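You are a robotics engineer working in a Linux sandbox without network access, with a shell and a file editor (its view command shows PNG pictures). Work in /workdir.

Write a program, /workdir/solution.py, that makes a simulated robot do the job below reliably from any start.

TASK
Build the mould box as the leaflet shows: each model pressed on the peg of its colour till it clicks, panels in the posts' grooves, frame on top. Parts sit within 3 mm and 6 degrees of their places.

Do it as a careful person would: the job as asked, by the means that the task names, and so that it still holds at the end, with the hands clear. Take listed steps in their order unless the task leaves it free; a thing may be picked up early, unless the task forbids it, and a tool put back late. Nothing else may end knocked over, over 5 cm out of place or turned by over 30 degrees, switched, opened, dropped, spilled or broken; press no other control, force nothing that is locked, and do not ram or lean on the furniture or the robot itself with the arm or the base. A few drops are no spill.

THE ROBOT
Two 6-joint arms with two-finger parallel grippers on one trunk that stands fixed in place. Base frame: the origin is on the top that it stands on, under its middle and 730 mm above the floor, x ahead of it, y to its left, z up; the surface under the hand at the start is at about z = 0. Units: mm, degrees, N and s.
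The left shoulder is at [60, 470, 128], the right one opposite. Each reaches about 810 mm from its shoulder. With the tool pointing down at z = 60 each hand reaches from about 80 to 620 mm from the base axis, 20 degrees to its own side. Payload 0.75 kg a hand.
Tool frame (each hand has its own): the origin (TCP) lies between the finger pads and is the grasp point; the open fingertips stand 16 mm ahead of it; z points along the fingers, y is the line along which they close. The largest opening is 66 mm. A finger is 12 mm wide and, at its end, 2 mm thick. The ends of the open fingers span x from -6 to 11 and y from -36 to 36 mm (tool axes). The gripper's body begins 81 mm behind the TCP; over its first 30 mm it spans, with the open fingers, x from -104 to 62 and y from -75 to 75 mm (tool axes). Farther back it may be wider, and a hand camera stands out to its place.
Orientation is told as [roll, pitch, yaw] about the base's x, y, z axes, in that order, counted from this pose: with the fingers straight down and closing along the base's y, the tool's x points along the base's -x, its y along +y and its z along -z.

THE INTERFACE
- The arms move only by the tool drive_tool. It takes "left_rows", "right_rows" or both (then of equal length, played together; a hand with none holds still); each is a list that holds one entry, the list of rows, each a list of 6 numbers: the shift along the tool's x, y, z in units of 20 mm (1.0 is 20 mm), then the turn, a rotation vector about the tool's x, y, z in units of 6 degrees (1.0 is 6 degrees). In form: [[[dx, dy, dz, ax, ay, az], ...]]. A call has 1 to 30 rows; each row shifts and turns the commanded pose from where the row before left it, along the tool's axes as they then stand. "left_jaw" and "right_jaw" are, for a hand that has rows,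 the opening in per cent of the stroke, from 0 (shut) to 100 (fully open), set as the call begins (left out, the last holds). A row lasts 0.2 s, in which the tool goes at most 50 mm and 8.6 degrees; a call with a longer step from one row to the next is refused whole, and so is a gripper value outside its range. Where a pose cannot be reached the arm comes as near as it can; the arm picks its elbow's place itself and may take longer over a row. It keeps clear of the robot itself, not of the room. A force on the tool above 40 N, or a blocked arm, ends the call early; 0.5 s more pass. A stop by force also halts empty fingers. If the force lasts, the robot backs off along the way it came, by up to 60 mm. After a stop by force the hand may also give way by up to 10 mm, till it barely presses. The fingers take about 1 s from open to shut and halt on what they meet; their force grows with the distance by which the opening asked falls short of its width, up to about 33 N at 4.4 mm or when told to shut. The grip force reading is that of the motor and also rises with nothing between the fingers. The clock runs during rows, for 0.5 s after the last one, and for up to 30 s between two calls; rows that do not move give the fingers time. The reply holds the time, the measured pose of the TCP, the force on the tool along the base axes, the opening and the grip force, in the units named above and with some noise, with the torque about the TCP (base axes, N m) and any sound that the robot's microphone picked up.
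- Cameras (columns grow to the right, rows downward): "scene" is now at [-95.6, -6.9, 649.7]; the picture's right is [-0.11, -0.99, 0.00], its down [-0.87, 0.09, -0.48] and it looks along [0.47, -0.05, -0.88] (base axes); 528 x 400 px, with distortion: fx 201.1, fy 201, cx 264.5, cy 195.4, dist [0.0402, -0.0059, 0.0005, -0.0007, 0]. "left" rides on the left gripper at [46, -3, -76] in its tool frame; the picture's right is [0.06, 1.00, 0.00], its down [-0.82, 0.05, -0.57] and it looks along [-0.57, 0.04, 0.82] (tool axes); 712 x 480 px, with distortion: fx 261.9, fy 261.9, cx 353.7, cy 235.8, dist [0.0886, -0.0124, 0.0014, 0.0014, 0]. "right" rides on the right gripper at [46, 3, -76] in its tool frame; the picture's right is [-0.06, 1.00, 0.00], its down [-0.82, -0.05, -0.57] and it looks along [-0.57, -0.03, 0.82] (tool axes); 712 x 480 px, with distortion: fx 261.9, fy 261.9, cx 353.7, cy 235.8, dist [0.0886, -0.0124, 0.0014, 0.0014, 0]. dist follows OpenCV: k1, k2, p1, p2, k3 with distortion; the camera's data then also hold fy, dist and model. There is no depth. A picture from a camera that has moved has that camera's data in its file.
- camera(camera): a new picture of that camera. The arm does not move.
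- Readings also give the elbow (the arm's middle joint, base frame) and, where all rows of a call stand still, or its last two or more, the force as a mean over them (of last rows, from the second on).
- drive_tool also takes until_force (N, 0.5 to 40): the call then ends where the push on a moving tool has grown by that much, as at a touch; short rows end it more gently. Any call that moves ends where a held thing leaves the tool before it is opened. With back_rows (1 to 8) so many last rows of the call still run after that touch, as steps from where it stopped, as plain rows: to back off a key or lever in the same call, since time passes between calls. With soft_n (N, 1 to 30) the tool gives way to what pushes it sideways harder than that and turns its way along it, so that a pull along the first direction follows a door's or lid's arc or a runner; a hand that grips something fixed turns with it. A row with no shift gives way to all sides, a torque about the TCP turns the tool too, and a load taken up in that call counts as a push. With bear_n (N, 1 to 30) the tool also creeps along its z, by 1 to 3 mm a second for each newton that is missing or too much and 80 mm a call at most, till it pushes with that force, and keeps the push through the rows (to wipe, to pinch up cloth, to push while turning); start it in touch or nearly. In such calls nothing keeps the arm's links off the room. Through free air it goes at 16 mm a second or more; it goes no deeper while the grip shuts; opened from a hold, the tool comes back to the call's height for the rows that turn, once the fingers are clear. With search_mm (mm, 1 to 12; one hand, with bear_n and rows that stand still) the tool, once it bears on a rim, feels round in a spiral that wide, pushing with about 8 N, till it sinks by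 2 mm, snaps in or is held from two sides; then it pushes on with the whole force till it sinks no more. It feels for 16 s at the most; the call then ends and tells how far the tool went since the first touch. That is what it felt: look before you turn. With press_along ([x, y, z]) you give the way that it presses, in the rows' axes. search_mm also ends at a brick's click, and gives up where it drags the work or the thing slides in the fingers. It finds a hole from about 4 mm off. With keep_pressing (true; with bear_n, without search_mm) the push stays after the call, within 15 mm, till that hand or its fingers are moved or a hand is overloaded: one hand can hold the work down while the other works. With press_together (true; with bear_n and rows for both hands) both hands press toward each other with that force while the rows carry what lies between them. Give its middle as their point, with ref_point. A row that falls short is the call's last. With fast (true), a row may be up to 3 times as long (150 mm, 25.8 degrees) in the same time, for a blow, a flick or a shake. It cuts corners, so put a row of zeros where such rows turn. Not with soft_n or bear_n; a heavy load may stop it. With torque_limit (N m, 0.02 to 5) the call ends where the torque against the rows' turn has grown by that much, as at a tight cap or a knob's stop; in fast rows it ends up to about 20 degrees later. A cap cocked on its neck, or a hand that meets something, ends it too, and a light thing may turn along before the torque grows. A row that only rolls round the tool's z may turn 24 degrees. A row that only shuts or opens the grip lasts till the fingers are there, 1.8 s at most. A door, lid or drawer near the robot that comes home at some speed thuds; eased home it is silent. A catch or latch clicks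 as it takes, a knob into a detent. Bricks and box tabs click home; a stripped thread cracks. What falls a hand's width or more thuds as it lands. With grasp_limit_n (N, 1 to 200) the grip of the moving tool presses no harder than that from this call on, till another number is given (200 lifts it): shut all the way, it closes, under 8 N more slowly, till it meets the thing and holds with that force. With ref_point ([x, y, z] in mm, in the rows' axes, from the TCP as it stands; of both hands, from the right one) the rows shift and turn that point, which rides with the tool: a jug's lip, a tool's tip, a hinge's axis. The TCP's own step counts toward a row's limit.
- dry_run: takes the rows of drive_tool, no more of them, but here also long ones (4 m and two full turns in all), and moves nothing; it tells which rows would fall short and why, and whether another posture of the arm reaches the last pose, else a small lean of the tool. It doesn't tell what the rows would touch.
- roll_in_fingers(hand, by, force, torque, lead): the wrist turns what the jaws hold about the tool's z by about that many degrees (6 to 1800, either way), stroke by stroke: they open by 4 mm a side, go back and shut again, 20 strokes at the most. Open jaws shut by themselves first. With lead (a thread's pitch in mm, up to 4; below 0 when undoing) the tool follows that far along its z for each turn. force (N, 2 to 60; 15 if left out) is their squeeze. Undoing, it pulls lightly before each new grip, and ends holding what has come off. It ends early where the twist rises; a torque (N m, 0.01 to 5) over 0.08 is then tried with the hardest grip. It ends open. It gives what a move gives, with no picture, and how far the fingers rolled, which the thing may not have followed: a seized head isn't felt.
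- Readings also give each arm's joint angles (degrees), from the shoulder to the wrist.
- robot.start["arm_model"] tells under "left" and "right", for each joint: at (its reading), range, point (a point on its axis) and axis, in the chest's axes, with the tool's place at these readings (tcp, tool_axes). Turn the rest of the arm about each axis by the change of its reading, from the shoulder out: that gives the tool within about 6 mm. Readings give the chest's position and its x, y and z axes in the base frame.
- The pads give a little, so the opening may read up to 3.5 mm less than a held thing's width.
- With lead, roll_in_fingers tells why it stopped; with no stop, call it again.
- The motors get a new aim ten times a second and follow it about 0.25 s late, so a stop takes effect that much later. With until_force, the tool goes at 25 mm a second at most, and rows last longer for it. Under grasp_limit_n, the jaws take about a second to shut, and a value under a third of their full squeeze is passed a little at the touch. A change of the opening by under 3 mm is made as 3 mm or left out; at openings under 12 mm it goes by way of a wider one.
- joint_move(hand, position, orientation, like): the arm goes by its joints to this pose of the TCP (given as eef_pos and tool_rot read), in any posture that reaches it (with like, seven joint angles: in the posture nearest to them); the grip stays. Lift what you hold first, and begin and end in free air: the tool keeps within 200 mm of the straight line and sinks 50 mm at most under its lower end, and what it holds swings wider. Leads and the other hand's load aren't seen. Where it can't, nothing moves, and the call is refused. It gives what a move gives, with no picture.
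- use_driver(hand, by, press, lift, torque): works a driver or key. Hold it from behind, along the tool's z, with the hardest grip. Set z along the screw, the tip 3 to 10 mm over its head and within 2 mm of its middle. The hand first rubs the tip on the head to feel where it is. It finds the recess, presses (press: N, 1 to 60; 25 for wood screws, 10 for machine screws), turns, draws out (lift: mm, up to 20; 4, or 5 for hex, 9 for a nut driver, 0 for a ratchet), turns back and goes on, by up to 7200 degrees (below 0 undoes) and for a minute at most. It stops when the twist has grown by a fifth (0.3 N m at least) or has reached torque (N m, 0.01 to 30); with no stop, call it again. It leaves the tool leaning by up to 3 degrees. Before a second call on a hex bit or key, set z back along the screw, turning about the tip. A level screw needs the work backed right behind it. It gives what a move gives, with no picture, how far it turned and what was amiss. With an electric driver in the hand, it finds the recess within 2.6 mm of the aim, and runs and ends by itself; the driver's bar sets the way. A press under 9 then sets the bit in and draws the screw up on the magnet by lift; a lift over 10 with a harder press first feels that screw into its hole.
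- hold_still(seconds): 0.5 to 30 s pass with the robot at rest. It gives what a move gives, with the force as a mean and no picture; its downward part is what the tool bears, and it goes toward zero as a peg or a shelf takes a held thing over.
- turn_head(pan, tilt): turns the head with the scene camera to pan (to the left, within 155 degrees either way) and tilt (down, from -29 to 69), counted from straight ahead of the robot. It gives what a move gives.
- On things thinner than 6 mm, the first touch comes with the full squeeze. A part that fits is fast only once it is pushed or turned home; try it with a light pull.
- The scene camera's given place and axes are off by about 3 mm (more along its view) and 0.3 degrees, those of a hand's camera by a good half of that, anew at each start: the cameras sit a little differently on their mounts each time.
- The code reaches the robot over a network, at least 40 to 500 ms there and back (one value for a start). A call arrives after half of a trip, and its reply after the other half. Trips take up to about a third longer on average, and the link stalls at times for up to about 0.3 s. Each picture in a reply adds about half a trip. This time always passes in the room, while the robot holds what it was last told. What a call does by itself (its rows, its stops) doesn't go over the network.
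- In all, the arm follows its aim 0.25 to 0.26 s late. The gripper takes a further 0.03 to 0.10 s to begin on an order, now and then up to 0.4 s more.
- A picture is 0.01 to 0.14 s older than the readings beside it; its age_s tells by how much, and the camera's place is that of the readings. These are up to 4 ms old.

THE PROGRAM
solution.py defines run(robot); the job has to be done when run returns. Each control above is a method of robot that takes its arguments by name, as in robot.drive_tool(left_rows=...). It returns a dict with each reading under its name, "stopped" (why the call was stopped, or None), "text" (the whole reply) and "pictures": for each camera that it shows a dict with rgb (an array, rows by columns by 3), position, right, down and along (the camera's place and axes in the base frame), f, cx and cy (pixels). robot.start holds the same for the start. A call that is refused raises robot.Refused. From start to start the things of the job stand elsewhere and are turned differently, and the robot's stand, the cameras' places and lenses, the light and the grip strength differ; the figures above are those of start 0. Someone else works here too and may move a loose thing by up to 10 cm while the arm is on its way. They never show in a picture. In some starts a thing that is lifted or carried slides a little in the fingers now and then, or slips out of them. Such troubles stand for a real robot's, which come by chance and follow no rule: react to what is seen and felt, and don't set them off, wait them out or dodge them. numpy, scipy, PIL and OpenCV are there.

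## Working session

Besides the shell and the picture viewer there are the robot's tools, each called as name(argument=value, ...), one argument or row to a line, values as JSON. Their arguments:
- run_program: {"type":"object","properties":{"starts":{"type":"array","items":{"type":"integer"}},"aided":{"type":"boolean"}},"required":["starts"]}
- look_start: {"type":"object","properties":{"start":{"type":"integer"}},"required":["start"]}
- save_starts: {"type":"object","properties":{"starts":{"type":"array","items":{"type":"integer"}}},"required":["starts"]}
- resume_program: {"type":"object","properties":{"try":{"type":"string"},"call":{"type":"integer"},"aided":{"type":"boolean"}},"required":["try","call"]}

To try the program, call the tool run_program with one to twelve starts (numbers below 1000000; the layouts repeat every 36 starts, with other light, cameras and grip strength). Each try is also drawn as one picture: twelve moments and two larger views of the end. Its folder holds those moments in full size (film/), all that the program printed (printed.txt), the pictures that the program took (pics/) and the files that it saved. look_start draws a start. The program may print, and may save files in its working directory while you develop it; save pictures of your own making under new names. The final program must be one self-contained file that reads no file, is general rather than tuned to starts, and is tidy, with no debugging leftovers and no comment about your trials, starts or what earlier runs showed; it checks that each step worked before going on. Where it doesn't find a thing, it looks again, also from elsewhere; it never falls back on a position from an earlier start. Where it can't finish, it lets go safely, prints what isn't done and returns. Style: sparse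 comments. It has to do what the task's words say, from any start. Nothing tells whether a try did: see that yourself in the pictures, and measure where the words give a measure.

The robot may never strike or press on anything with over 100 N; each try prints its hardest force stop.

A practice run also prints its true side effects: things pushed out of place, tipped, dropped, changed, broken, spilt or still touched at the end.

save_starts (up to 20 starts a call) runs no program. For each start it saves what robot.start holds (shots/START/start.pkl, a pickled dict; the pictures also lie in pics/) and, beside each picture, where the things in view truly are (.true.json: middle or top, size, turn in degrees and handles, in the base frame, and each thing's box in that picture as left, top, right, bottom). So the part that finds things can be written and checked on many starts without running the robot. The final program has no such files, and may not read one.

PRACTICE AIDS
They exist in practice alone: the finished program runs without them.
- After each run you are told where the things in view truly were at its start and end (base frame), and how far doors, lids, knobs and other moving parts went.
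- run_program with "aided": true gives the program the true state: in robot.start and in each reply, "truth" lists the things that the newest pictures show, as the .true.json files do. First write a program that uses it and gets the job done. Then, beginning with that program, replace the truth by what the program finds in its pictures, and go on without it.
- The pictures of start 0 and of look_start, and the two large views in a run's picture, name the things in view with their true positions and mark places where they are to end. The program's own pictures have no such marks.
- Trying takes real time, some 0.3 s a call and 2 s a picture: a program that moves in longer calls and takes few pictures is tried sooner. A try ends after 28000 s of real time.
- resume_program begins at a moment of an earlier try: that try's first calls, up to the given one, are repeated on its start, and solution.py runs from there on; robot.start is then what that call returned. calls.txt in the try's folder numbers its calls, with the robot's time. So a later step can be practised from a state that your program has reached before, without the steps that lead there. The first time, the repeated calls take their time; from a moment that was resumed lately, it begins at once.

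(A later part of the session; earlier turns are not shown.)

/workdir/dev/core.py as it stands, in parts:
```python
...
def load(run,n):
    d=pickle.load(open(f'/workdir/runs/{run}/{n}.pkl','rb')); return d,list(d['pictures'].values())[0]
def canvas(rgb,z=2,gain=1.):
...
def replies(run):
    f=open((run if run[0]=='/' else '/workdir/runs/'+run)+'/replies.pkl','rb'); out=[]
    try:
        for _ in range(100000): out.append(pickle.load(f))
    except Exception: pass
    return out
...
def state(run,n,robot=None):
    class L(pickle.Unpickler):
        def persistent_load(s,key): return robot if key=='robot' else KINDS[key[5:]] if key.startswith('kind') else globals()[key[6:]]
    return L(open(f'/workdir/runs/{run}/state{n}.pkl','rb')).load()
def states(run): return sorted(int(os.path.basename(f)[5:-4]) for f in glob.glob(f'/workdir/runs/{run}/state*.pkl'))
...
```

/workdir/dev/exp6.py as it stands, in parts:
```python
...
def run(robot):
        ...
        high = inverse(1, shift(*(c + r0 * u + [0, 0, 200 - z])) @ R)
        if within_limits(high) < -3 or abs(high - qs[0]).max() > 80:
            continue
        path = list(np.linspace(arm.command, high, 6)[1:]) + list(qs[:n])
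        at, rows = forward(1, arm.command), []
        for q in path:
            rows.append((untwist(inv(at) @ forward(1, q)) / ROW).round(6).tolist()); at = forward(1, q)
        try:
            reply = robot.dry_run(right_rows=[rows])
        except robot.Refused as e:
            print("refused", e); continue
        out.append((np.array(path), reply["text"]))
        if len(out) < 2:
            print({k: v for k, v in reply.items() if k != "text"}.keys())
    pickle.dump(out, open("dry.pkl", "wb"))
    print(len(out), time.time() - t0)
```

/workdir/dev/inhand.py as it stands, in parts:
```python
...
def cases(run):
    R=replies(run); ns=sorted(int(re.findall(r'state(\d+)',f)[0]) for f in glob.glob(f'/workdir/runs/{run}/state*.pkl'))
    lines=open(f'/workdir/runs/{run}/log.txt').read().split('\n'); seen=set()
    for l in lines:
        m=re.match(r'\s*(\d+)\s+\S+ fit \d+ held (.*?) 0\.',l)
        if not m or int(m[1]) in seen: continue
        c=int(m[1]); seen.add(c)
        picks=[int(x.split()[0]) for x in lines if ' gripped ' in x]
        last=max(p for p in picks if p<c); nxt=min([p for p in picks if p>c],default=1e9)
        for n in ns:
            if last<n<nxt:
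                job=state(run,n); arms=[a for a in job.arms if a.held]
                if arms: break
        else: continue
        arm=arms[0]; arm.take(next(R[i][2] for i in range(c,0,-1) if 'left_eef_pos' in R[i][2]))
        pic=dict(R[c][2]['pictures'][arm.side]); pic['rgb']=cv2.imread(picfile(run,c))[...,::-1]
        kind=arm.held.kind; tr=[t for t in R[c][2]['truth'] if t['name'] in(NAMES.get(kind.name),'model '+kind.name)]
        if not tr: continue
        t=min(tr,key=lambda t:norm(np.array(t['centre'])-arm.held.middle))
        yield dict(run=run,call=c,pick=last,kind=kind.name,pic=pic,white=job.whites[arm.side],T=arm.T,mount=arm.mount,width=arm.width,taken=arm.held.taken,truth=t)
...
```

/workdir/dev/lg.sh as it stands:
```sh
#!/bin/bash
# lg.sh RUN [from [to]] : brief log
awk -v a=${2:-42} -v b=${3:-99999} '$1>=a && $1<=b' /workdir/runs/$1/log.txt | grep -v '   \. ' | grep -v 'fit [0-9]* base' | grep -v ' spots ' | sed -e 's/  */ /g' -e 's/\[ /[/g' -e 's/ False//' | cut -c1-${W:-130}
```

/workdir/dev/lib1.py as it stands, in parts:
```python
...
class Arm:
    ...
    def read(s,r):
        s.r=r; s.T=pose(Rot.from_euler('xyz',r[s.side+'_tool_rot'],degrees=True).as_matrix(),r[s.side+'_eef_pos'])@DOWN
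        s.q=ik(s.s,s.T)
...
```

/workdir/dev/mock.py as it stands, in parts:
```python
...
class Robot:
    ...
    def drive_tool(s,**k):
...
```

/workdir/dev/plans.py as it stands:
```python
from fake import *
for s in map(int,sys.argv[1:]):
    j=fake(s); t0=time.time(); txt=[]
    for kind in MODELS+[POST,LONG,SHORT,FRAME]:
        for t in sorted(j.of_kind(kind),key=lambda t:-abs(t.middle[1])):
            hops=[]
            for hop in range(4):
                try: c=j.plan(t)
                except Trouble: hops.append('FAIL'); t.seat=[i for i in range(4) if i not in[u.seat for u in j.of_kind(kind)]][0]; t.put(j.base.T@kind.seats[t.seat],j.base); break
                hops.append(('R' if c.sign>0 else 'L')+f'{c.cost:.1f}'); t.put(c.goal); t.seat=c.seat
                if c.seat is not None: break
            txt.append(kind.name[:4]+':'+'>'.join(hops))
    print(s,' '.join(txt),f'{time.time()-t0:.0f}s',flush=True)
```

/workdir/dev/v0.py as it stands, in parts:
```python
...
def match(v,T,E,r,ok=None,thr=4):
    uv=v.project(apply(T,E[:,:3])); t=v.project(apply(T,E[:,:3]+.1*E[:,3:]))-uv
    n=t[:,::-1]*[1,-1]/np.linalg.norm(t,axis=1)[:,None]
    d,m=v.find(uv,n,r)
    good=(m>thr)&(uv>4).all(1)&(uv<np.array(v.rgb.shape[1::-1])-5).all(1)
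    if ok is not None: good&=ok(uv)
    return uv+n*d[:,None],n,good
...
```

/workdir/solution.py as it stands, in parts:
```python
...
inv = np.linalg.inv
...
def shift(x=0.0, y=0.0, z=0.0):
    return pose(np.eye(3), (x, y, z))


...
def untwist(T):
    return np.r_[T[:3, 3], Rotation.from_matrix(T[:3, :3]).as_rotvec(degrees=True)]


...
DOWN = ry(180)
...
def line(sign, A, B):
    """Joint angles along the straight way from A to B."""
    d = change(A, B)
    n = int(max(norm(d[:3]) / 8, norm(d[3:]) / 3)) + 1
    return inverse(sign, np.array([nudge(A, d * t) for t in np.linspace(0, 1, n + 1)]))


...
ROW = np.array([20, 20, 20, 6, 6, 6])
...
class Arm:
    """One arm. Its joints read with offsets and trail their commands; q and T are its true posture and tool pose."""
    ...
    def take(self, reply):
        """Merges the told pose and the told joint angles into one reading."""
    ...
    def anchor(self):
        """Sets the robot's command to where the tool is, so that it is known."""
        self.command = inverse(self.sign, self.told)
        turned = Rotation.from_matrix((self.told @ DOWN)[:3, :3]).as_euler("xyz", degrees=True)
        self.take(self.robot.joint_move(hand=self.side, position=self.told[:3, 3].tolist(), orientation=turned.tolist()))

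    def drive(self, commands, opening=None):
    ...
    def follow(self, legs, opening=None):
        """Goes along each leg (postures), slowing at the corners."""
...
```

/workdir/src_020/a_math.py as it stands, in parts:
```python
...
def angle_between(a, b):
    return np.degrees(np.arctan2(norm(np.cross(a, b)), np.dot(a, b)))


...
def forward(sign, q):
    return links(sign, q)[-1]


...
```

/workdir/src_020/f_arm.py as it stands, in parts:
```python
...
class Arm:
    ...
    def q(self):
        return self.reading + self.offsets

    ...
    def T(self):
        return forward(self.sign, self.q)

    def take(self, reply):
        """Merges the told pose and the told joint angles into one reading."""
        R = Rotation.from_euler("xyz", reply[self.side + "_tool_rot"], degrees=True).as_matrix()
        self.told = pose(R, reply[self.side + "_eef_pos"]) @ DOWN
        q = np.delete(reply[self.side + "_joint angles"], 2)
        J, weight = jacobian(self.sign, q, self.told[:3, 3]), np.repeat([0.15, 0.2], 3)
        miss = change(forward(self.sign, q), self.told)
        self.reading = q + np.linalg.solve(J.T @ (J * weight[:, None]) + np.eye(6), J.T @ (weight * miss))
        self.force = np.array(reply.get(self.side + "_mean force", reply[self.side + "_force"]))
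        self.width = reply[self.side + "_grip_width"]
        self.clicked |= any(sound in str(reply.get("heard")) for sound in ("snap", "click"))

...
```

```bash
cd /workdir/dev && cat fake.py plantest.py | head -60; (timeout 560 python3 plans.py $(seq 0 17) > /tmp/p1.txt &  timeout 560 python3 plans.py $(seq 18 35) > /tmp/p2.txt; wait); cat /tmp/p1.txt /tmp/p2.txt
```

```text
import sys,time; sys.path.insert(0,'/workdir/dev')
from mock import *
import core
core.trace=core.note=core.show=core.check=lambda *a:None
def fake(s):
    r=Robot(s); j=Job(r); j.things=[Thing(k,T) for k,T,_ in r.W]
    for t in j.things:
        t.studied=True
        if t.kind in(LONG,SHORT): t.put(t.T,j.of_kind(RACK)[0])
    return j
import sys,time
from scn import *
def world(s):
    d,t=start(s); W=[]
    K={'mould base':BASE,'corner post':POST,'tie frame':FRAME,'long side panel':LONG,'short side panel':SHORT,'slotted block':RACK,'mould box leaflet':LEAFLET,**{'model '+k.name:k for k in MODELS}}
    for x in t:
        k=K.get(x['name'])
        if k is None: continue
        T=shift(*x['centre'][:2])@rz(x['yaw'])
        if k is LEAFLET: T=T@rz(90)@shift(-96)
        else: T=T@k.rests[0]
        if k in(LONG,SHORT): T=shift(z=8)@T
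        W.append([k,T,None])
    return W
def bulk(W,but): return MAST+SURROUNDINGS+[p for w in W if w is not but for p in moved(w[1],w[0].bulk)]
def spots(kind,W,but,T):
    B=Bulk(bulk(W,but)+PLINTHS); out=[]
    rests=[np.eye(4)]
    cells=np.array([(x,y,20.) for x in range(110,460,45) for y in range(-260,270,45)])
    r=np.hypot(*kind.shape.high[:2])
    g=B.gap(cells[:,None],np.array([r+0.]))
    for c,gg in zip(cells,g):
        if gg<25: continue
        for R in ([rz(a)@kind.rests[0] for a in range(0,360,45)]+[np.eye(4)] if kind in MODELS else [rz(a) for a in range(0,360//min(len(kind.same),2),45)]):
            out.append((norm(c[:2]-(T[:2,3]+[300,-30])/2)/300+(40-gg)/30+np.random.rand()*.3,shift(*c[:2])@R))
    return sorted(out,key=lambda e:e[0])[:120]
if __name__=='__main__':
  for s in map(int,sys.argv[1:]):
    W=world(s); base=[w for w in W if w[0] is BASE][0]; t0=time.time(); txt=[]
    for kind in MODELS+[POST,LONG,SHORT,FRAME]:
        for w in sorted([w for w in W if w[0] is kind],key=lambda w:-abs(w[1][1,3])):
            hops=[]
            for hop in range(4):
                sp=[Space(sg,bulk(W,w)) for sg in(1,-1)]
                seats={i:base[1]@S for i,S in enumerate(kind.seats) if not any(v[0] is kind and v[2]==i for v in W)}
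                c=Planner(kind,sp,40).plan(w[1],seats,spots(kind,W,w,w[1]))
                if not np.isfinite(c.cost): hops.append('FAIL'); w[1]=list(seats.values())[0]; w[2]=list(seats)[0]; break
                hops.append(('R' if c.sign>0 else 'L')+f'{c.cost:.1f}'); w[1]=c.goal; w[2]=c.seat
                if c.seat is not None: break
            txt.append(kind.name[:4]+':'+'>'.join(hops))
    print(s,base[1][:2,3],' '.join(txt),f'{time.time()-t0:.0f}s',flush=True)
0 cask:L3.8 buoy:R5.0 caps:R3.2 post:L0.0 post:L0.0 post:L0.4 post:R0.4 long:L0.0 long:L1.2 shor:L0.2 shor:L3.0 fram:R0.0 5s
1 cask:R1.2 buoy:R2.4 caps:R7.7>R3.2 post:L0.0 post:L0.0 post:R1.3 post:R0.0 long:L0.0 long:L4.7>R0.0 shor:L0.6 shor:L1.4 fram:R0.0 11s
2 cask:R5.6>R1.2 buoy:R2.1 caps:R8.1>R3.2 post:L0.0 post:L0.0 post:L0.4 post:R0.0 long:L0.0 long:L5.1>R0.4 shor:L0.6 shor:L1.3 fram:R0.0 14s
3 cask:R2.1 buoy:R6.4>R2.1 caps:R3.2 post:L0.0 post:L0.0 post:L0.3 post:R0.0 long:L0.0 long:L0.6 shor:L0.1 shor:L2.1 fram:R0.0 9s
4 cask:R1.3 buoy:R2.3 caps:L7.6>R3.2 post:L0.0 post:L0.0 post:L1.3 post:R0.0 long:L0.0 long:L4.6>R0.0 shor:L0.6 shor:L0.9 fram:R0.0 7s
5 cask:R1.4 buoy:R6.3>R2.1 caps:R3.3 post:L0.0 post:L0.0 post:R2.2 post:R0.0 long:L0.0 long:L0.5 shor:L0.9 shor:R3.6 fram:R0.0 7s
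6 cask:R1.2 buoy:R2.2 caps:R3.2 post:L0.0 post:L0.2 post:L0.4 post:L2.6 long:L0.0 long:L1.5 shor:L0.1 shor:L4.0 fram:R0.0 3s
7 cask:R1.3 buoy:R2.1 caps:L4.5 post:L0.4 post:L4.2 post:L1.3 post:R1.3 long:L1.5 long:L4.8>R0.4 shor:L1.6 shor:L5.4>R1.3 fram:R0.0 5s
8 cask:R3.5 buoy:R7.2>R2.2 caps:R7.6>R3.2 post:L0.0 post:R0.0 post:L0.4 post:R0.4 long:L0.0 long:L4.8>R0.0 shor:L0.7 shor:L1.0 fram:R0.0 16s
9 cask:R5.7>R1.2 buoy:R2.2 caps:R3.4 post:L0.0 post:L0.0 post:R2.0 post:R0.0 long:L0.0 long:L0.4 shor:L0.9 shor:R3.6 fram:R0.0 10s
10 cask:R1.2 buoy:R3.0 caps:R3.2 post:L1.1 post:L1.3 post:R0.0 post:R0.8 long:L4.3>R0.0 long:L4.4>R0.0 shor:L4.1 shor:L4.0 fram:R0.0 3s
11 cask:R1.2 buoy:R2.1 caps:R3.7 post:L0.0 post:L0.0 post:L0.4 post:R1.3 long:L0.0 long:L0.4 shor:L0.1 shor:L1.0 fram:R0.8 3s
12 cask:R2.5 buoy:R6.5>R2.3 caps:R8.6>R3.5 post:L0.0 post:R0.1 post:R0.0 post:R0.0 long:L0.5 long:L1.4 shor:L1.0 shor:R1.5 fram:R0.0 11s
13 cask:R1.2 buoy:R3.7 caps:R3.2 post:L0.0 post:L0.0 post:L0.0 post:R0.4 long:L0.0 long:L0.0 shor:L0.1 shor:L0.9 fram:R0.0 5s
14 cask:L1.5 buoy:R2.3 caps:R8.2>R3.3 post:L0.0 post:L0.0 post:L1.3 post:R0.0 long:L0.0 long:L1.0 shor:L0.9 shor:L4.7>R0.1 fram:R0.0 8s
15 cask:R1.2 buoy:R2.1 caps:R7.4>R3.3 post:L0.0 post:L0.0 post:R0.0 post:R0.0 long:L0.0 long:L0.4 shor:L0.9 shor:L4.8>R0.1 fram:R0.0 9s
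16 cask:R1.8 buoy:R6.6>R2.2 caps:R3.4 post:L0.0 post:L0.0 post:L0.4 post:R0.0 long:L0.0 long:L0.4 shor:L0.2 shor:R4.2 fram:R0.0 8s
17 cask:R1.3 buoy:R4.6 caps:R7.5>R3.2 post:L0.0 post:L0.0 post:R2.6 post:R0.0 long:L0.4 long:L1.0 shor:L0.1 shor:L5.4>R0.9 fram:R0.0 8s
18 cask:R1.2 buoy:R2.2 caps:R7.5>R3.2 post:L0.0 post:L0.0 post:L0.0 post:R0.0 long:L0.0 long:L0.4 shor:L0.1 shor:L1.3 fram:R0.0 9s
19 cask:L1.2 buoy:R4.2 caps:R3.2 post:L0.0 post:L0.0 post:L0.4 post:L1.3 long:L0.0 long:L4.7>R0.0 shor:L0.6 shor:L1.3 fram:R0.0 4s
20 cask:R2.3 buoy:R7.9>R2.1 caps:R3.6 post:L0.0 post:R1.6 post:R0.4 post:R0.0 long:L1.3 long:L4.6>R0.0 shor:L1.4 shor:R3.6 fram:R0.0 11sTraceback (most recent call last):
  File "/workdir/dev/plans.py", line 3, in <module>
    j=fake(s); t0=time.time(); txt=[]
  File "/workdir/dev/fake.py", line 9, in fake
    if t.kind in(LONG,SHORT): t.put(t.T,j.of_kind(RACK)[0])
                                        ~~~~~~~~~~~~~~~^^^
IndexError: list index out of range
```

```bash
cd /workdir/dev && cat > ins.py <<'EOF'
# ins.py KIND RUNS: insertion statistics
from core import *
import re
kinds=sys.argv[1].split(',')
for run in sorted(r for p in sys.argv[2:] for r in glob.glob('/workdir/runs/'+p+'_start*')):
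    R=None; L=open(run+'/log.txt').read().split('\n'); kind=None; cur=[]
    for l in L:
        m=re.match(r'\s*(\d+)\s+[\d.]+ == (.*)',l)
        if m: kind=m.group(2)
        if not kind or not any(k in kind for k in kinds): continue
        m=re.match(r'\s*(\d+)\s+[\d.]+ entered (\d) \[(.*?)\]',l)
        if m: cur.append((int(m.group(1)),np.array(m.group(3).split(),float)))
        if cur and ('seated' in l or 'TROUBLE' in l):
            R=R or replies(run); n=cur[0][0]; r=R[n]; side='right' if 'right_rows' in r[1] else 'left'; q=np.delete(r[2][side+'_joint angles'],2); T=forward(1 if side=='right' else -1,q)
            print(os.path.basename(run),n,kind[:5],side[0],'lean %2.0f'%angle_between(T[:3,2],(0,0,-1)),'q',q[1:5].round().astype(int),'n',len(cur),'FAIL' if 'TROUBLE' in l else '',' '.join('%.0f'%c[1][2] for c in cur)); cur=[]
EOF
python3 ins.py post 019 020 | awk '{print}' | sort -k9,9 | cut -c1-110
```

```text
020_start10 280 post r lean 18 q [  8 112  21  61] n 2  8 -2
020_start12 260 post r lean  3 q [  8 110  -3  60] n 2  8 -2
020_start5 229 post r lean  2 q [  8 113  -3  58] n 1  -1
019_start4 297 post r lean  1 q [ 16 101   2  63] n 1  -1
020_start11 215 post l lean 14 q [ 21  95 -15  60] n 1  -0
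020_start8 259 post r lean 17 q [ 32  76 -13  61] n 1  -1
020_start6 158 post l lean  2 q [51 39  2 90] n 1  3
020_start10 132 post l lean 19 q [52 40 -4 70] n 7 FAIL 9 9 10 9 18 7 13
020_start14 217 post l lean 14 q [52 40  4 74] n 1  -1
019_start1 198 post l lean  3 q [50 42 -2 91] n 3  8 8 3
020_start8 236 post l lean 15 q [50 43  5 73] n 1  -0
019_start2 255 post l lean 17 q [48 44  0 70] n 4  9 9 9 3
019_start4 266 post l lean 15 q [49 44  2 73] n 2  10 3
020_start11 238 post r lean 27 q [ 44  57 -22  60] n 3  3 7 2
020_start8 156 post l lean  2 q [47 44  2 88] n 5  9 8 9 8 -1
020_start10 235 post l lean 33 q [ 47  54 -15  49] n 1  -1
020_start6 186 post l lean 14 q [48 47 -8 73] n 1  -0
019_start0 176 post l lean  5 q [46 48 -4 83] n 3  8 7 -0
019_start1 241 post l lean 32 q [ 48  51 -15  52] n 1  -1
019_start1 265 post r lean  2 q [46 48  2 87] n 4  8 8 9 4
020_start14 164 post l lean  2 q [45 51 -2 84] n 2  8 -2
019_start0 216 post l lean 16 q [46 52  7 68] n 1  -1
020_start6 210 post l lean 41 q [ 53  46 -36  58] n 4  4 7 11 1
020_start11 175 post l lean  2 q [42 55  1 81] n 3  9 8 3
019_start4 156 post l lean  2 q [41 57  2 82] n 6  9 10 9 10 9 -0
020_start5 162 post l lean  2 q [42 57  1 79] n 1  3
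020_start12 187 post l lean  3 q [41 59  3 80] n 1  -1
020_start12 235 post r lean  3 q [41 59 -3 80] n 1  0
019_start1 172 post l lean  2 q [40 60 -2 81] n 1  2
019_start2 187 post l lean  2 q [39 62  0 77] n 1  -1
019_start2 297 post r lean  1 q [39 62  0 77] n 1  -1
020_start11 145 post l lean  3 q [38 62  2 78] n 2  8 -1
019_start4 216 post l lean  1 q [36 66  1 78] n 5  9 8 7 9 0
019_start2 211 post l lean  1 q [36 67  0 76] n 5  7 8 8 8 -0
020_start10 213 post r lean  4 q [36 67  4 77] n 1  -1
020_start14 243 post r lean  2 q [35 69  2 75] n 1  -1
020_start15 129 post l lean  1 q [34 70  1 75] n 1  -1
020_start5 207 post l lean 32 q [38 71 20 44] n 1  -1
020_start10 259 post r lean  3 q [33 73  4 75] n 1  -1
020_start8 206 post r lean  1 q [32 73 -1 74] n 2  8 -2
020_start14 195 post l lean  2 q [32 75 -2 73] n 1  -1
020_start6 136 post l lean  2 q [32 75  2 73] n 1  -1
019_start0 138 post l lean  3 q [30 78 -2 70] n 3  8 7 -0
020_start15 177 post r lean  6 q [30 78 -6 74] n 1  -1
020_start5 183 post l lean  1 q [29 80  1 70] n 1  -1
019_start0 242 post r lean 15 q [28 81 -3 86] n 2  8 -1
020_start15 152 post l lean  1 q [27 84  0 70] n 1  -1
020_start12 212 post r lean  3 q [20 95 -3 64] n 1  -2
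020_start15 199 post r lean  5 q [19 96 -6 66] n 1  -2
```

```bash
cd /workdir && f(){ W=120 dev/lg.sh $1 $2 $3 | grep -E 'hover|dipped|cornered|entered|bear'; echo; }; f 020_start10 128 156; f 020_start8 150 185; f 020_start6 205 232; f 020_start11 170 190;  f 020_start11 233 255; f 020_start15 125 131; f 020_start14 212 218
```

```text
 129 338.2 hover [-1. -1.] [0.07 0.04 -2.17 0.19 0.13 0.24]
 130 340.2 dipped [10.09 9.83 3.75] [-3.3 5.6 -4.4]
 131 342.8 cornered [11.89 11.18 7.21] [-5.9 5.9 -1.9]
 132 345.1 entered 0 [3.69 -1.14 8.93 -0.92 -0.56 0.18] [7.9 -11.9 8.4]
 136 351.3 hover [1. -1.] [0.92 0.48 -0.73 0.03 0.08 0.13]
 137 353.3 dipped [8.65 7.18 7.79] [-1.2 3.3 -1.6]
 138 356.5 cornered [16.33 11.28 11.05] [-9.1 15.1 -3.7]
 139 359.3 entered 1 [0.96 -3.46 9.33 -1.03 -0.46 -0.06] [3.6 -6.5 2.4]
 143 365.0 hover [-1. -1.] [-0.12 0.49 -1.88 0.31 0.17 0.31]
 144 367.0 dipped [10.67 10.64 2.27] [1.3 -0.1 -1. ]
 145 369.4 cornered [15.92 10.94 10.65] [-8.9 14.4 -3.7]
 146 372.1 entered 2 [2.71 -3.05 9.66 -1.04 -0.52 0. ] [8.4 -14.1 8.5]
 152 380.8 hover [1. -1.] [0.07 -1.29 1.96 -0.08 0.63 -0.39]
 153 383.0 dipped [8.18 7.09 5.5 ] [5. -10.4 1.1]
 154 386.0 cornered [18.83 10.85 11.49] [-8.9 15.1 -3.6]
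 155 389.0 entered 3 [1.29 -3.09 8.63 -0.83 -0.43 0.09] [-2.1 2.6 -0.2]

 153 394.9 hover [1. -1.] [0.05 -0.16 -0.8 0.09 -0.04 0.03]
 154 397.0 dipped [9.7 7.55 7.57] [2.5 -4.1 0.1]
 155 400.3 cornered [10.58 11.19 5.9 ] [1.4 0.6 0.1]
 156 402.6 entered 0 [0.9 -3.36 8.72 -1.1 -0.63 0.25] [7.4 -8.6 10.1]
 160 409.1 hover [-1. -1.] [-0.02 -0.97 -0.78 -0.11 -0.04 -0.03]
 161 411.1 dipped [8.81 8.41 5.4 ] [-0.2 0.1 0.3]
 162 414.2 cornered [11.89 10.51 5.75] [-6.6 4.9 -1.6]
 163 416.5 entered 1 [2.13 -3.02 8.34 -0.88 -0.66 0.24] [-1.2 0.6 0.3]
 166 421.6 hover [1. -1.] [-0.05 -0.08 0.73 -0.17 0.08 0.21]
 167 423.8 dipped [10.65 8.54 8.11] [0.3 -1.2 -0.3]
 168 427.1 cornered [11.28 11.52 7.74] [-2. 3.7 0.6]
 169 429.6 entered 2 [1.31 -2.12 8.52 -0.87 -0.71 0.07] [-5.1 7.1 -0.9]
 173 436.3 hover [-1. -1.] [0.04 -1.01 -0.65 0.29 -0.25 0.05]
 174 438.3 dipped [8.92 7.88 5.38] [-4.4 5.7 -3. ]
 175 441.4 cornered [11.9 10.66 5.01] [1.6 -5.8 2.4]
 176 443.5 entered 3 [1.48 -2.28 8.36 -0.92 -0.5 0.24] [0. 0.6 0.6]
 182 452.9 hover [-0.53 -1.08 16.26 -0.34 -0.14 0.17]
 184 457.1 entered 4 [0.63 -0.06 -1.28 -0.11 0.04 -0.11] [-4.1 4.3 -3.1]

 207 520.4 hover [1. -1.] [-0.44 -0.25 1.66 0.61 -0. -0.26]
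 208 522.9 dipped [8.45 10.97 8.99] [-4.4 10.5 -2. ]
 209 526.3 cornered [10.76 13.36 6.22] [-1.9 -1.3 -0.8]
 210 528.8 entered 0 [1.85 -0.82 3.63 -0.51 -0.29 -0.01] [4.6 -10.4 0.6]
 211 530.3 bear 4 [1.25 -0.33 3.18 -0.59 -0.08 0.33] [-1. 7.7 -3.2]
 214 535.6 hover [1. 1.] [0.32 0.73 -0.26 0.24 0.18 -0.11]
 215 537.8 dipped [8.27 9.3 9.32] [0.5 2.7 -0.1]
 216 541.3 cornered [11.15 10.48 5.68] [3. -8.8 1.5]
 217 543.7 entered 1 [0.9 -0.7 6.82 -0.2 -0.04 0.07] [-2.7 5.2 0.7]
 221 550.9 hover [1. -1.] [-0.25 0.15 0.55 0.34 -0.15 0.07]
 222 553.2 dipped [8.51 11.33 8.63] [-4.7 10.8 -2.8]
 223 556.5 cornered [18.36 20.07 9.24] [-5.7 11.8 -2.6]
 224 559.9 entered 2 [2.07 -1.9 10.57 -0.91 -0.51 0.11] [0.5 -4.4 1.5]
 230 570.0 hover [-1. 1.] [-0.22 -0.23 0.43 0.11 0.2 -0.57]
 231 572.2 dipped [10.26 9.48 7.3 ] [2.8 -6.5 0.2]
 232 575.4 cornered [10.99 9.68 2.5 ] [5.7 -7.1 0.1]

 172 420.4 hover [1. 1.] [-0.34 -0.08 0.89 -0.73 -0.26 -0.19]
 173 422.7 dipped [10.17 7.98 8.89] [-2. 1.5 -0.6]
 174 426.1 cornered [16.45 11.85 8.91] [-7.2 10.7 -1.2]
 175 428.8 entered 0 [4.64 -1.27 8.52 -1.02 -0.7 -0.01] [3. -3.9 6. ]
 179 435.3 hover [-1. 1.] [0.33 0.57 -1.77 0.03 0.04 -0.19]
 180 437.5 dipped [8.94 9.51 6.43] [0.5 -0.5 -1.6]
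 181 440.6 cornered [10.38 10.96 5.91] [-2.7 7.4 -3.7]
 182 442.9 entered 1 [2.4 -2.5 8.37 -0.98 -0.54 -0.01] [3.9 -5.8 3.6]
 186 449.6 hover [1. 1.] [0.51 0.25 -1.73 -0.29 0.12 -0.02]
 187 451.7 dipped [9.99 9.21 5.26] [-0.2 2.2 -2.4]
 188 454.6 cornered [11.89 10.98 4.66] [-4.8 2.7 -0.6]
 189 456.7 entered 2 [1. -0.17 3.36 -0.51 -0.19 0.11] [3.9 -6.5 1.1]
 190 458.2 bear 4 [0.47 0.45 0.03 -0.5 -0.09 0.15] [2.5 -6.8 0.2]

 235 567.2 hover [-1. -1.] [-0.26 0.01 -2.68 -0.15 -0.12 0.4 ]
 236 569.1 dipped [9.97 10.56 6.47] [-2.1 -4.6 -1.1]
 237 572.1 cornered [11.69 12.64 4.52] [-2. 3.9 0.7]
 238 574.2 entered 0 [1.46 0.1 3.48 0.27 -0.33 -0.04] [-1.9 -1.7 -1.4]
 239 575.7 bear 4 [1.12 -0.68 2.84 0.13 -0.11 0.05] [-2.8 -4.2 -2.2]
 242 581.6 hover [-1. 1.] [0.18 -0.69 -1.94 -0.26 0.06 0.12]
 243 583.7 dipped [9.84 9.28 6.82] [-3.8 -6.8 -1.9]
 244 586.8 cornered [12.34 11.44 6.61] [3. 4.2 1.1]
 245 589.1 entered 1 [1.05 -0.24 7.48 0.31 -0.38 -0.1 ] [0.8 3. 6. ]
 250 597.5 hover [-1. -1.] [0.63 -0.56 0.47 0.12 -0.28 -0.34]
 251 599.6 dipped [9.41 10.38 5.72] [-1. -1.3 0.2]
 252 602.6 cornered [11.12 13.12 2.86] [-3.3 0.5 -1.1]
 253 604.5 entered 2 [1.66 -0.02 2.4 0.51 -0.47 -0.16] [-2.3 -5. -3.1]
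 254 606.0 bear 4 [1.63 -0.22 1.69 0.5 -0.44 -0.15] [5.3 7.9 1.6]

 126 356.0 hover [-1. -1.] [0.14 0.25 -0.23 0.14 -0.07 -0.01]
 127 358.2 dipped [9.79 8.93 5.79] [3.9 -2.6 5.6]
 128 361.2 cornered [11.97 11.25 1.28] [0. -4.8 1.2]
 129 363.1 entered 0 [1.14 -0.13 -0.64 -0.18 -0.21 -0.2 ] [-2.2 2.9 -1.5]

 214 525.6 hover [1. 1.] [0.12 -0.12 -0.01 0.39 0.21 -0.1 ]
 215 527.8 dipped [11.16 8.93 3.5 ] [6.2 -10.5 2.5]
 216 530.4 cornered [11.69 10.09 -0.24] [2.2 -10.6 3.4]
 217 532.1 entered 0 [0.01 -0.59 -0.68 -0.19 -0.03 -0.1 ] [-5.9 13. -4.8]
```

```bash
cd /workdir && f(){ awk -v a=$2 -v b=$3 '$1>=a && $1<=b' runs/$1/log.txt | grep -E 'short \[|hover|dipped|cornered|entered' | sed -e 's/  */ /g' -e 's/\[ /[/g' | cut -c1-150; echo; }; f 020_start10 129 132; f 020_start10 143 146; f 020_start8 153 163; f 020_start11 179 190; f 020_start15 126 129; cd dev; python3 - <<'EOF'
from core import *
for run,n in(('020_start10',127),('020_start8',150),('020_start15',122)):
    ns=[k for k in states(run) if k>=n][0]; j=state(run,ns); print([(a.play,a.bias) for a in j.arms][1])
EOF
```

```text
 129 338.2 . short [-0.03 -0.3 0.19 0.12 -0.09 -0.32] way [-1 -1 1 1 -1 -1] cart [-0.17 0.14 2.17 -0.19 -0.13 -0.24]
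 129 338.2 hover [-1. -1.] [0.07 0.04 -2.17 0.19 0.13 0.24]
 130 340.2 . short [0.08 0.2 -0.13 -0.05 -0.09 0.31] way [-1 1 1 1 -1 -1] cart [-0.24 -0.86 -1.23 -0.03 0.07 0.21]
 130 340.2 dipped [10.09 9.83 3.75] [-3.3 5.6 -4.4]
 131 342.8 . short [0.16 0.76 0.04 -0.41 -0.21 -0.15] way [1 1 -1 -1 1 1] cart [-0.52 0. -8.38 0.75 -0.07 -0.33]
 131 342.8 cornered [11.89 11.18 7.21] [-5.9 5.9 -1.9]
 132 345.1 . short [0.24 0.8 0.36 -0. -0.08 0.06] way [1 1 -1 -1 1 1] cart [-3.13 0.22 -10.93 0.92 0.56 -0.18]
 132 345.1 entered 0 [3.69 -1.14 8.93 -0.92 -0.56 0.18] [7.9 -11.9 8.4] False

 143 365.0 . short [0. 0.02 0. 0.01 -0.15 -0.09] way [0 0 0 0 1 1] cart [0.23 -0.4 -0.06 -0.1 -0.1 -0.07]
 143 365.0 hover [-1. -1.] [-0.12 0.49 -1.88 0.31 0.17 0.31]
 144 367.0 . short [0.15 0.18 -0.35 -0.07 -0. -0.06] way [-1 1 1 1 -1 -1] cart [-0.53 -1.78 0.25 -0.1 -0.17 -0.21]
 144 367.0 dipped [10.67 10.64 2.27] [1.3 -0.1 -1. ]
 145 369.4 . short [0.39 1.18 -0.13 -0.09 -0.23 0.17] way [1 1 -1 -1 1 1] cart [-3.38 -2.14 -11.84 0.72 0.39 -0.23]
 145 369.4 cornered [15.92 10.94 10.65] [-8.9 14.4 -3.7]
 146 372.1 . short [0.12 0.46 1.14 -0.12 -0.44 0.13] way [1 1 -1 -1 1 1] cart [-2.19 2. -11.67 1.04 0.52 -0. ]
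 146 372.1 entered 2 [2.71 -3.05 9.66 -1.04 -0.52 0. ] [8.4 -14.1 8.5] False

 153 394.9 . short [-0.05 -0.13 0.07 0.1 0. -0.09] way [1 -1 1 -1 -1 1] cart [-0.02 0.25 0.81 -0.09 0.04 -0.03]
 153 394.9 hover [1. -1.] [0.05 -0.16 -0.8 0.09 -0.04 0.03]
 154 397.0 . short [-0.04 0.36 0.3 -0.15 -0.21 -0.11] way [-1 1 1 1 -1 1] cart [0.14 1.27 -5.09 0.47 0.14 -0.11]
 154 397.0 dipped [9.7 7.55 7.57] [2.5 -4.1 0.1]
 155 400.3 . short [-0.05 0.41 0.58 0.34 -0.53 -0.18] way [-1 1 -1 1 1 -1] cart [-1.03 0.28 -7.03 0.17 0.54 -0.11]
 155 400.3 cornered [10.58 11.19 5.9 ] [1.4 0.6 0.1]
 156 402.6 . short [-0.06 1.02 0.12 -0.15 0.11 -0.3 ] way [-1 1 -1 1 1 -1] cart [-0.24 2.18 -10.72 1.1 0.63 -0.25]
 156 402.6 entered 0 [0.9 -3.36 8.72 -1.1 -0.63 0.25] [7.4 -8.6 10.1] False
 157 404.5 . short [-0.01 -0.02 0.16 0.09 -0.13 -0.14] way [0 1 -1 0 1 -1] cart [-0.18 -0.03 -0.64 -0.04 0.08 -0.13]
 159 407.6 . short [-0.19 -0.1 -0.02 0.07 0.15 -0.19] way [-1 -1 1 1 -1 -1] cart [1.03 1.25 1.09 -0.04 0.05 -0.02]
 160 409.1 . short [-0.01 0. 0.04 -0.11 0.03 -0.03] way [-1 0 0 0 0 -1] cart [0.21 0.54 -0.29 0.13 -0.04 -0.03]
 160 409.1 hover [-1. -1.] [-0.02 -0.97 -0.78 -0.11 -0.04 -0.03]
 161 411.1 . short [0. 0.26 0.06 -0.19 -0.05 -0.17] way [-1 1 1 0 -1 -1] cart [0.27 0.64 -2.91 0.3 0.01 -0.18]
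 161 411.1 dipped [8.81 8.41 5.4 ] [-0.2 0.1 0.3]
 162 414.2 . short [0.11 0.31 0.73 -0.4 -0.63 0.04] way [1 1 -1 -1 1 1] cart [-0.32 0.85 -6.85 0.57 -0.07 -0.08]
 162 414.2 cornered [11.89 10.51 5.75] [-6.6 4.9 -1.6]
 163 416.5 . short [-0.01 0.59 0.87 0. -0.36 -0.25] way [1 1 -1 -1 1 1] cart [-1.42 2.08 -10.35 0.88 0.66 -0.24]
 163 416.5 entered 1 [2.13 -3.02 8.34 -0.88 -0.66 0.24] [-1.2 0.6 0.3] False

 179 435.3 . short [0.01 -0.14 -0.12 0. 0.15 0.21] way [0 -1 0 0 0 1] cart [-0.03 -0.19 1.85 -0.13 -0.03 0.21]
 179 435.3 hover [-1. 1.] [0.33 0.57 -1.77 0.03 0.04 -0.19]
 180 437.5 . short [0.06 0.54 -0.19 -0.05 0.01 0.36] way [1 1 1 -1 -1 1] cart [-0.16 -0.52 -3.95 0.28 0.15 0.28]
 180 437.5 dipped [8.94 9.51 6.43] [0.5 -0.5 -1.6]
 181 440.6 . short [0.01 0.81 -0.12 0.22 0.12 0.04] way [-1 1 -1 1 1 -1] cart [-1.11 0.23 -7.1 0.61 0.57 0.06]
 181 440.6 cornered [10.38 10.96 5.91] [-2.7 7.4 -3.7]
 182 442.9 . short [0.09 0.83 0.47 0.01 -0.18 0.1 ] way [-1 1 -1 1 1 -1] cart [-1.84 1.5 -10.36 0.98 0.54 0.01]
 182 442.9 entered 1 [2.4 -2.5 8.37 -0.98 -0.54 -0.01] [3.9 -5.8 3.6] False
 183 444.8 . short [0.02 0.25 -0.26 -0.08 0.31 -0.05] way [0 -1 -1 1 1 -1] cart [-0.05 0.24 -1.02 0.3 0.08 -0.07]
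 185 448.1 . short [0.18 0.09 -0.3 0.02 0.28 0.17] way [-1 -1 1 1 -1 -1] cart [-1.47 -1.09 0.75 0.06 0.09 -0.05]
 186 449.6 . short [0. 0.02 -0.27 0.1 0.32 0.18] way [0 0 0 1 0 0] cart [-0.35 -0.26 1.28 0.01 0.15 0.14]
 186 449.6 hover [1. 1.] [0.51 0.25 -1.73 -0.29 0.12 -0.02]
 187 451.7 . short [0.06 0.42 -0.24 -0.01 0.18 0.06] way [1 1 1 -1 -1 1] cart [-0.5 -0.32 -2.76 0.31 0.19 -0.04]
 187 451.7 dipped [9.99 9.21 5.26] [-0.2 2.2 -2.4]
 188 454.6 . short [0.18 0.5 0.18 -0.5 -0.24 0.02] way [1 1 -1 -1 1 1] cart [-0.27 0.41 -5.79 0.63 -0.21 -0.23]
 188 454.6 cornered [11.89 10.98 4.66] [-4.8 2.7 -0.6]
 189 456.7 . short [0.12 0.68 -0.23 -0.08 0.08 0.02] way [1 1 -1 -1 1 1] cart [-0.81 -0.36 -5.35 0.51 0.19 -0.11]
 189 456.7 entered 2 [1. -0.17 3.36 -0.51 -0.19 0.11] [3.9 -6.5 1.1] False
 190 458.2 . short [0.02 0.04 -0.61 -0.09 0.52 -0.01] way [0 1 1 0 -1 0] cart [0.42 -0.61 2.84 -0.01 -0.11 -0.04]

 126 356.0 . short [0. -0.11 0.05 0.1 0.05 0.03] way [0 -1 0 0 0 -1] cart [-0.48 0.03 0.77 -0.06 0.07 0.04]
 126 356.0 hover [-1. -1.] [0.14 0.25 -0.23 0.14 -0.07 -0.01]
 127 358.2 . short [-0. 0.18 0.33 0.07 -0.37 -0.31] way [-1 1 1 1 -1 -1] cart [-0.44 0.29 -3.27 0.05 0.1 -0.22]
 127 358.2 dipped [9.79 8.93 5.79] [3.9 -2.6 5.6]
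 128 361.2 . short [0.11 0.21 0.09 -0.32 -0.07 0.17] way [1 1 -1 -1 1 1] cart [-0.17 0.39 -2.34 0.37 -0.12 -0.02]
 128 361.2 cornered [11.97 11.25 1.28] [0. -4.8 1.2]
 129 363.1 . short [0.06 0.17 -0.03 0.07 0.13 0.24] way [1 1 -1 -1 1 1] cart [-0.94 -0.05 -1.35 0.18 0.21 0.2 ]
 129 363.1 entered 0 [1.14 -0.13 -0.64 -0.18 -0.21 -0.2 ] [-2.2 2.9 -1.5] False

(array([0.05, 0.83, 0.49, 0.08, 0.11, 0.03]), array([-0.13, -0.5 ,  0.19,  0.09,  0.04, -0.06]))
(array([0.15, 0.89, 0.4 , 0.16, 0.08, 0.1 ]), array([ 0.09, -0.54,  0.45,  0.13, -0.17,  0.28]))
(array([0.09, 0.9 , 0.36, 0.1 , 0.09, 0.07]), array([ 0.03,  0.01,  0.1 , -0.01,  0.03,  0.08]))
```

```bash
cd /workdir
cat > dev/exp7.py <<'EOF'


def run(robot):
    np.set_printoptions(precision=2, suppress=True)
    arm = Arm(robot, "right")
    arm.follow([line(1, arm.T, shift(380, -260, 260) @ DOWN)])
    for j, v in enumerate((4, 3, 4, 6, 6, 7)):
        out = []
        for s in (-1, 1, 1, -1):
            e = np.eye(6)[j] * v * s
            arm.drive([arm.command + e * k for k in range(1, 6)])
            a = arm.reading[j]
            arm.drive([arm.command] * 4)
            out.append((arm.reading[j] - a) * s / v)
        print(j, v, np.array(out) * 100)
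EOF
cat src/a_*.py src/b_*.py src/c_*.py src/d_*.py src/e_*.py src/f_*.py dev/exp7.py | grep -v '# DBG' > solution.py && python3 -c "compile(open('solution.py').read(),'s','exec')"
```

```text
(no output)
```

run_program(
  starts=[3],
  aided=true,
)

```text
start 3: the program crashed; ended at 60 s after 40 calls; force stops 0; side effects: none; picture: runs/022_start3/film.png
truly, at the start (base frame, mm): mould base middle [326.0, -18.0, 12.0], turned -15.0 degrees; corner post middle [223.0, 230.0, 36.0], turned 135.0 degrees; corner post middle [165.0, -78.0, 36.0], turned 128.0 degrees; corner post middle [150.0, 213.0, 36.0], turned 68.0 degrees; corner post middle [263.0, 293.0, 36.0], turned -28.0 degrees; short side panel middle [302.0, 186.0, 34.0], turned -73.0 degrees; short side panel middle [336.0, 197.0, 34.0], turned -73.0 degrees; long side panel middle [371.0, 208.0, 34.0], turned -73.0 degrees; long side panel middle [405.0, 219.0, 34.0], turned -73.0 degrees; tie frame middle [408.0, -265.0, 6.0], turned -105.0 degrees; model buoy middle [126.0, -183.0, 13.0], turned 117.0 degrees; model cask middle [156.0, -376.0, 11.0], turned 123.0 degrees; model capstan middle [284.0, -275.0, 12.0], turned 91.0 degrees; slotted block middle [354.0, 202.0, 11.0], turned -73.0 degrees; mould box leaflet middle [617.0, 1.0, 133.0], turned -89.0 degrees; silicone tub middle [650.0, -370.0, 65.0], turned -90.0 degrees
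truly, at the end (base frame, mm): mould base middle [326.0, -18.0, 12.0], turned -15.0 degrees; corner post middle [223.0, 230.0, 36.0], turned 135.0 degrees; corner post middle [165.0, -78.0, 36.0], turned 128.0 degrees; corner post middle [150.0, 213.0, 36.0], turned 68.0 degrees; corner post middle [263.0, 293.0, 36.0], turned -28.0 degrees; short side panel middle [302.0, 186.0, 34.0], turned -73.0 degrees; short side panel middle [336.0, 197.0, 34.0], turned -73.0 degrees; long side panel middle [371.0, 208.0, 34.0], turned -73.0 degrees; long side panel middle [405.0, 219.0, 34.0], turned -73.0 degrees; tie frame middle [408.0, -265.0, 6.0], turned -105.0 degrees; model buoy middle [126.0, -183.0, 13.0], turned 117.0 degrees; model cask middle [156.0, -376.0, 11.0], turned 123.0 degrees; model capstan middle [284.0, -275.0, 12.0], turned 91.0 degrees; slotted block middle [354.0, 202.0, 11.0], turned -73.0 degrees; mould box leaflet middle [617.0, 1.0, 133.0], turned -89.0 degrees; silicone tub middle [650.0, -370.0, 65.0], turned -90.0 degrees
0 4 [2.07 4.52 8.4  3.17]
1 3 [4.28 5.78 6.09 1.26]
2 4 [9.98 5.07 1.7  7.27]
3 6 [4.37 8.56 3.6  4.48]
Traceback (most recent call last):
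  File "solution.py", line 1063, in run
    arm.drive([arm.command + e * k for k in range(1, 6)])
    ~~~~~~~~~^^^^^^^^^^^^^^^^^^^^^^^^^^^^^^^^^^^^^^^^^^^^
  File "solution.py", line 941, in drive
    raise Unreachable(self, commands[-1] + self.offsets)
<run_path>.Unreachable: the right arm can't get there
```

```bash
cd /workdir && cat > dev/exp7.py <<'EOF'


def run(robot):
    np.set_printoptions(precision=1, suppress=True)
    arm = Arm(robot, "right")
    home = np.array([30, -10, 105, 0, 70, 0.0])
    for j, v in enumerate((10, 7, 8, 14, 14, 16)):
        out = []
        for s in (-1, 1, -1, 1):
            e = np.eye(6)[j] * v * s
            start = home - 1.5 * e
            arm.follow([[arm.q, start]])
            qs = [arm.command + e * k for k in range(4)]
            rows = [(untwist(inv(forward(1, a)) @ forward(1, b)) / ROW).tolist() for a, b in zip(qs, qs[1:])]
            reply = robot.drive_tool(right_rows=[rows], fast=True)
            arm.take(reply); arm.command = qs[-1]
            if reply["stopped"] or "reach" in reply["text"]:
                print(j, reply["text"][-200:]); arm.anchor(); continue
            a = arm.reading[j]
            arm.drive([arm.command] * 4)
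            out.append((arm.reading[j] - a) * s / v)
        print(j, v, np.array(out) * 100)
EOF
cat src/a_*.py src/b_*.py src/c_*.py src/d_*.py src/e_*.py src/f_*.py dev/exp7.py | grep -v '# DBG' > solution.py && python3 -c "compile(open('solution.py').read(),'s','exec')"; cd dev; python3 - <<'EOF'
from core import *
home = np.array([30, -10, 105, 0, 70, 0.0])
for j, v in enumerate((10, 7, 8, 14, 14, 16)):
    print([forward(1,home+s*1.5*v*np.eye(6)[j])[:3,3].round() for s in(-1,1)])
EOF
```

```text
[array([ 405., -378.,  215.]), array([ 313., -217.,  215.])]
[array([ 350., -302.,  278.]), array([ 378., -287.,  148.])]
[array([ 402., -273.,  292.]), array([ 323., -318.,  147.])]
[array([ 404., -349.,  227.]), array([ 337., -233.,  227.])]
[array([ 426., -259.,  246.]), array([ 306., -328.,  209.])]
[array([ 369., -291.,  215.]), array([ 369., -291.,  215.])]
```

run_program(
  starts=[3],
  aided=true,
)

```text
start 3: the program ran to its end; ended at 108 s after 73 calls; force stops 0; side effects: none; picture: runs/023_start3/film.png
truly, at the start (base frame, mm): mould base middle [326.0, -18.0, 12.0], turned -15.0 degrees; corner post middle [223.0, 230.0, 36.0], turned 135.0 degrees; corner post middle [165.0, -78.0, 36.0], turned 128.0 degrees; corner post middle [150.0, 213.0, 36.0], turned 68.0 degrees; corner post middle [263.0, 293.0, 36.0], turned -28.0 degrees; short side panel middle [302.0, 186.0, 34.0], turned -73.0 degrees; short side panel middle [336.0, 197.0, 34.0], turned -73.0 degrees; long side panel middle [371.0, 208.0, 34.0], turned -73.0 degrees; long side panel middle [405.0, 219.0, 34.0], turned -73.0 degrees; tie frame middle [408.0, -265.0, 6.0], turned -105.0 degrees; model buoy middle [126.0, -183.0, 13.0], turned 117.0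 degrees; model cask middle [156.0, -376.0, 11.0], turned 123.0 degrees; model capstan middle [284.0, -275.0, 12.0], turned 91.0 degrees; slotted block middle [354.0, 202.0, 11.0], turned -73.0 degrees; mould box leaflet middle [617.0, 1.0, 133.0], turned -89.0 degrees; silicone tub middle [650.0, -370.0, 65.0], turned -90.0 degrees
truly, at the end (base frame, mm): mould base middle [326.0, -18.0, 12.0], turned -15.0 degrees; corner post middle [223.0, 230.0, 36.0], turned 135.0 degrees; corner post middle [165.0, -78.0, 36.0], turned 128.0 degrees; corner post middle [150.0, 213.0, 36.0], turned 68.0 degrees; corner post middle [263.0, 293.0, 36.0], turned -28.0 degrees; short side panel middle [302.0, 186.0, 34.0], turned -73.0 degrees; short side panel middle [336.0, 197.0, 34.0], turned -73.0 degrees; long side panel middle [371.0, 208.0, 34.0], turned -73.0 degrees; long side panel middle [405.0, 219.0, 34.0], turned -73.0 degrees; tie frame middle [408.0, -265.0, 6.0], turned -105.0 degrees; model buoy middle [126.0, -183.0, 13.0], turned 117.0 degrees; model cask middle [156.0, -376.0, 11.0], turned 123.0 degrees; model capstan middle [284.0, -275.0, 12.0], turned 91.0 degrees; slotted block middle [354.0, 202.0, 11.0], turned -73.0 degrees; mould box leaflet middle [617.0, 1.0, 133.0], turned -89.0 degrees; silicone tub middle [650.0, -370.0, 65.0], turned -90.0 degrees
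0 10 [4.  0.3 3.1 4.7]
1 7 [3.9 3.6 3.3 3.9]
2 8 [6.1 6.  6.1 4. ]
3 14 [4.5 5.  6.1 6.4]
4 14 [4.2 3.7 3.9 3.5]
5 16 [1.8 3.8 2.5 1.9]
```

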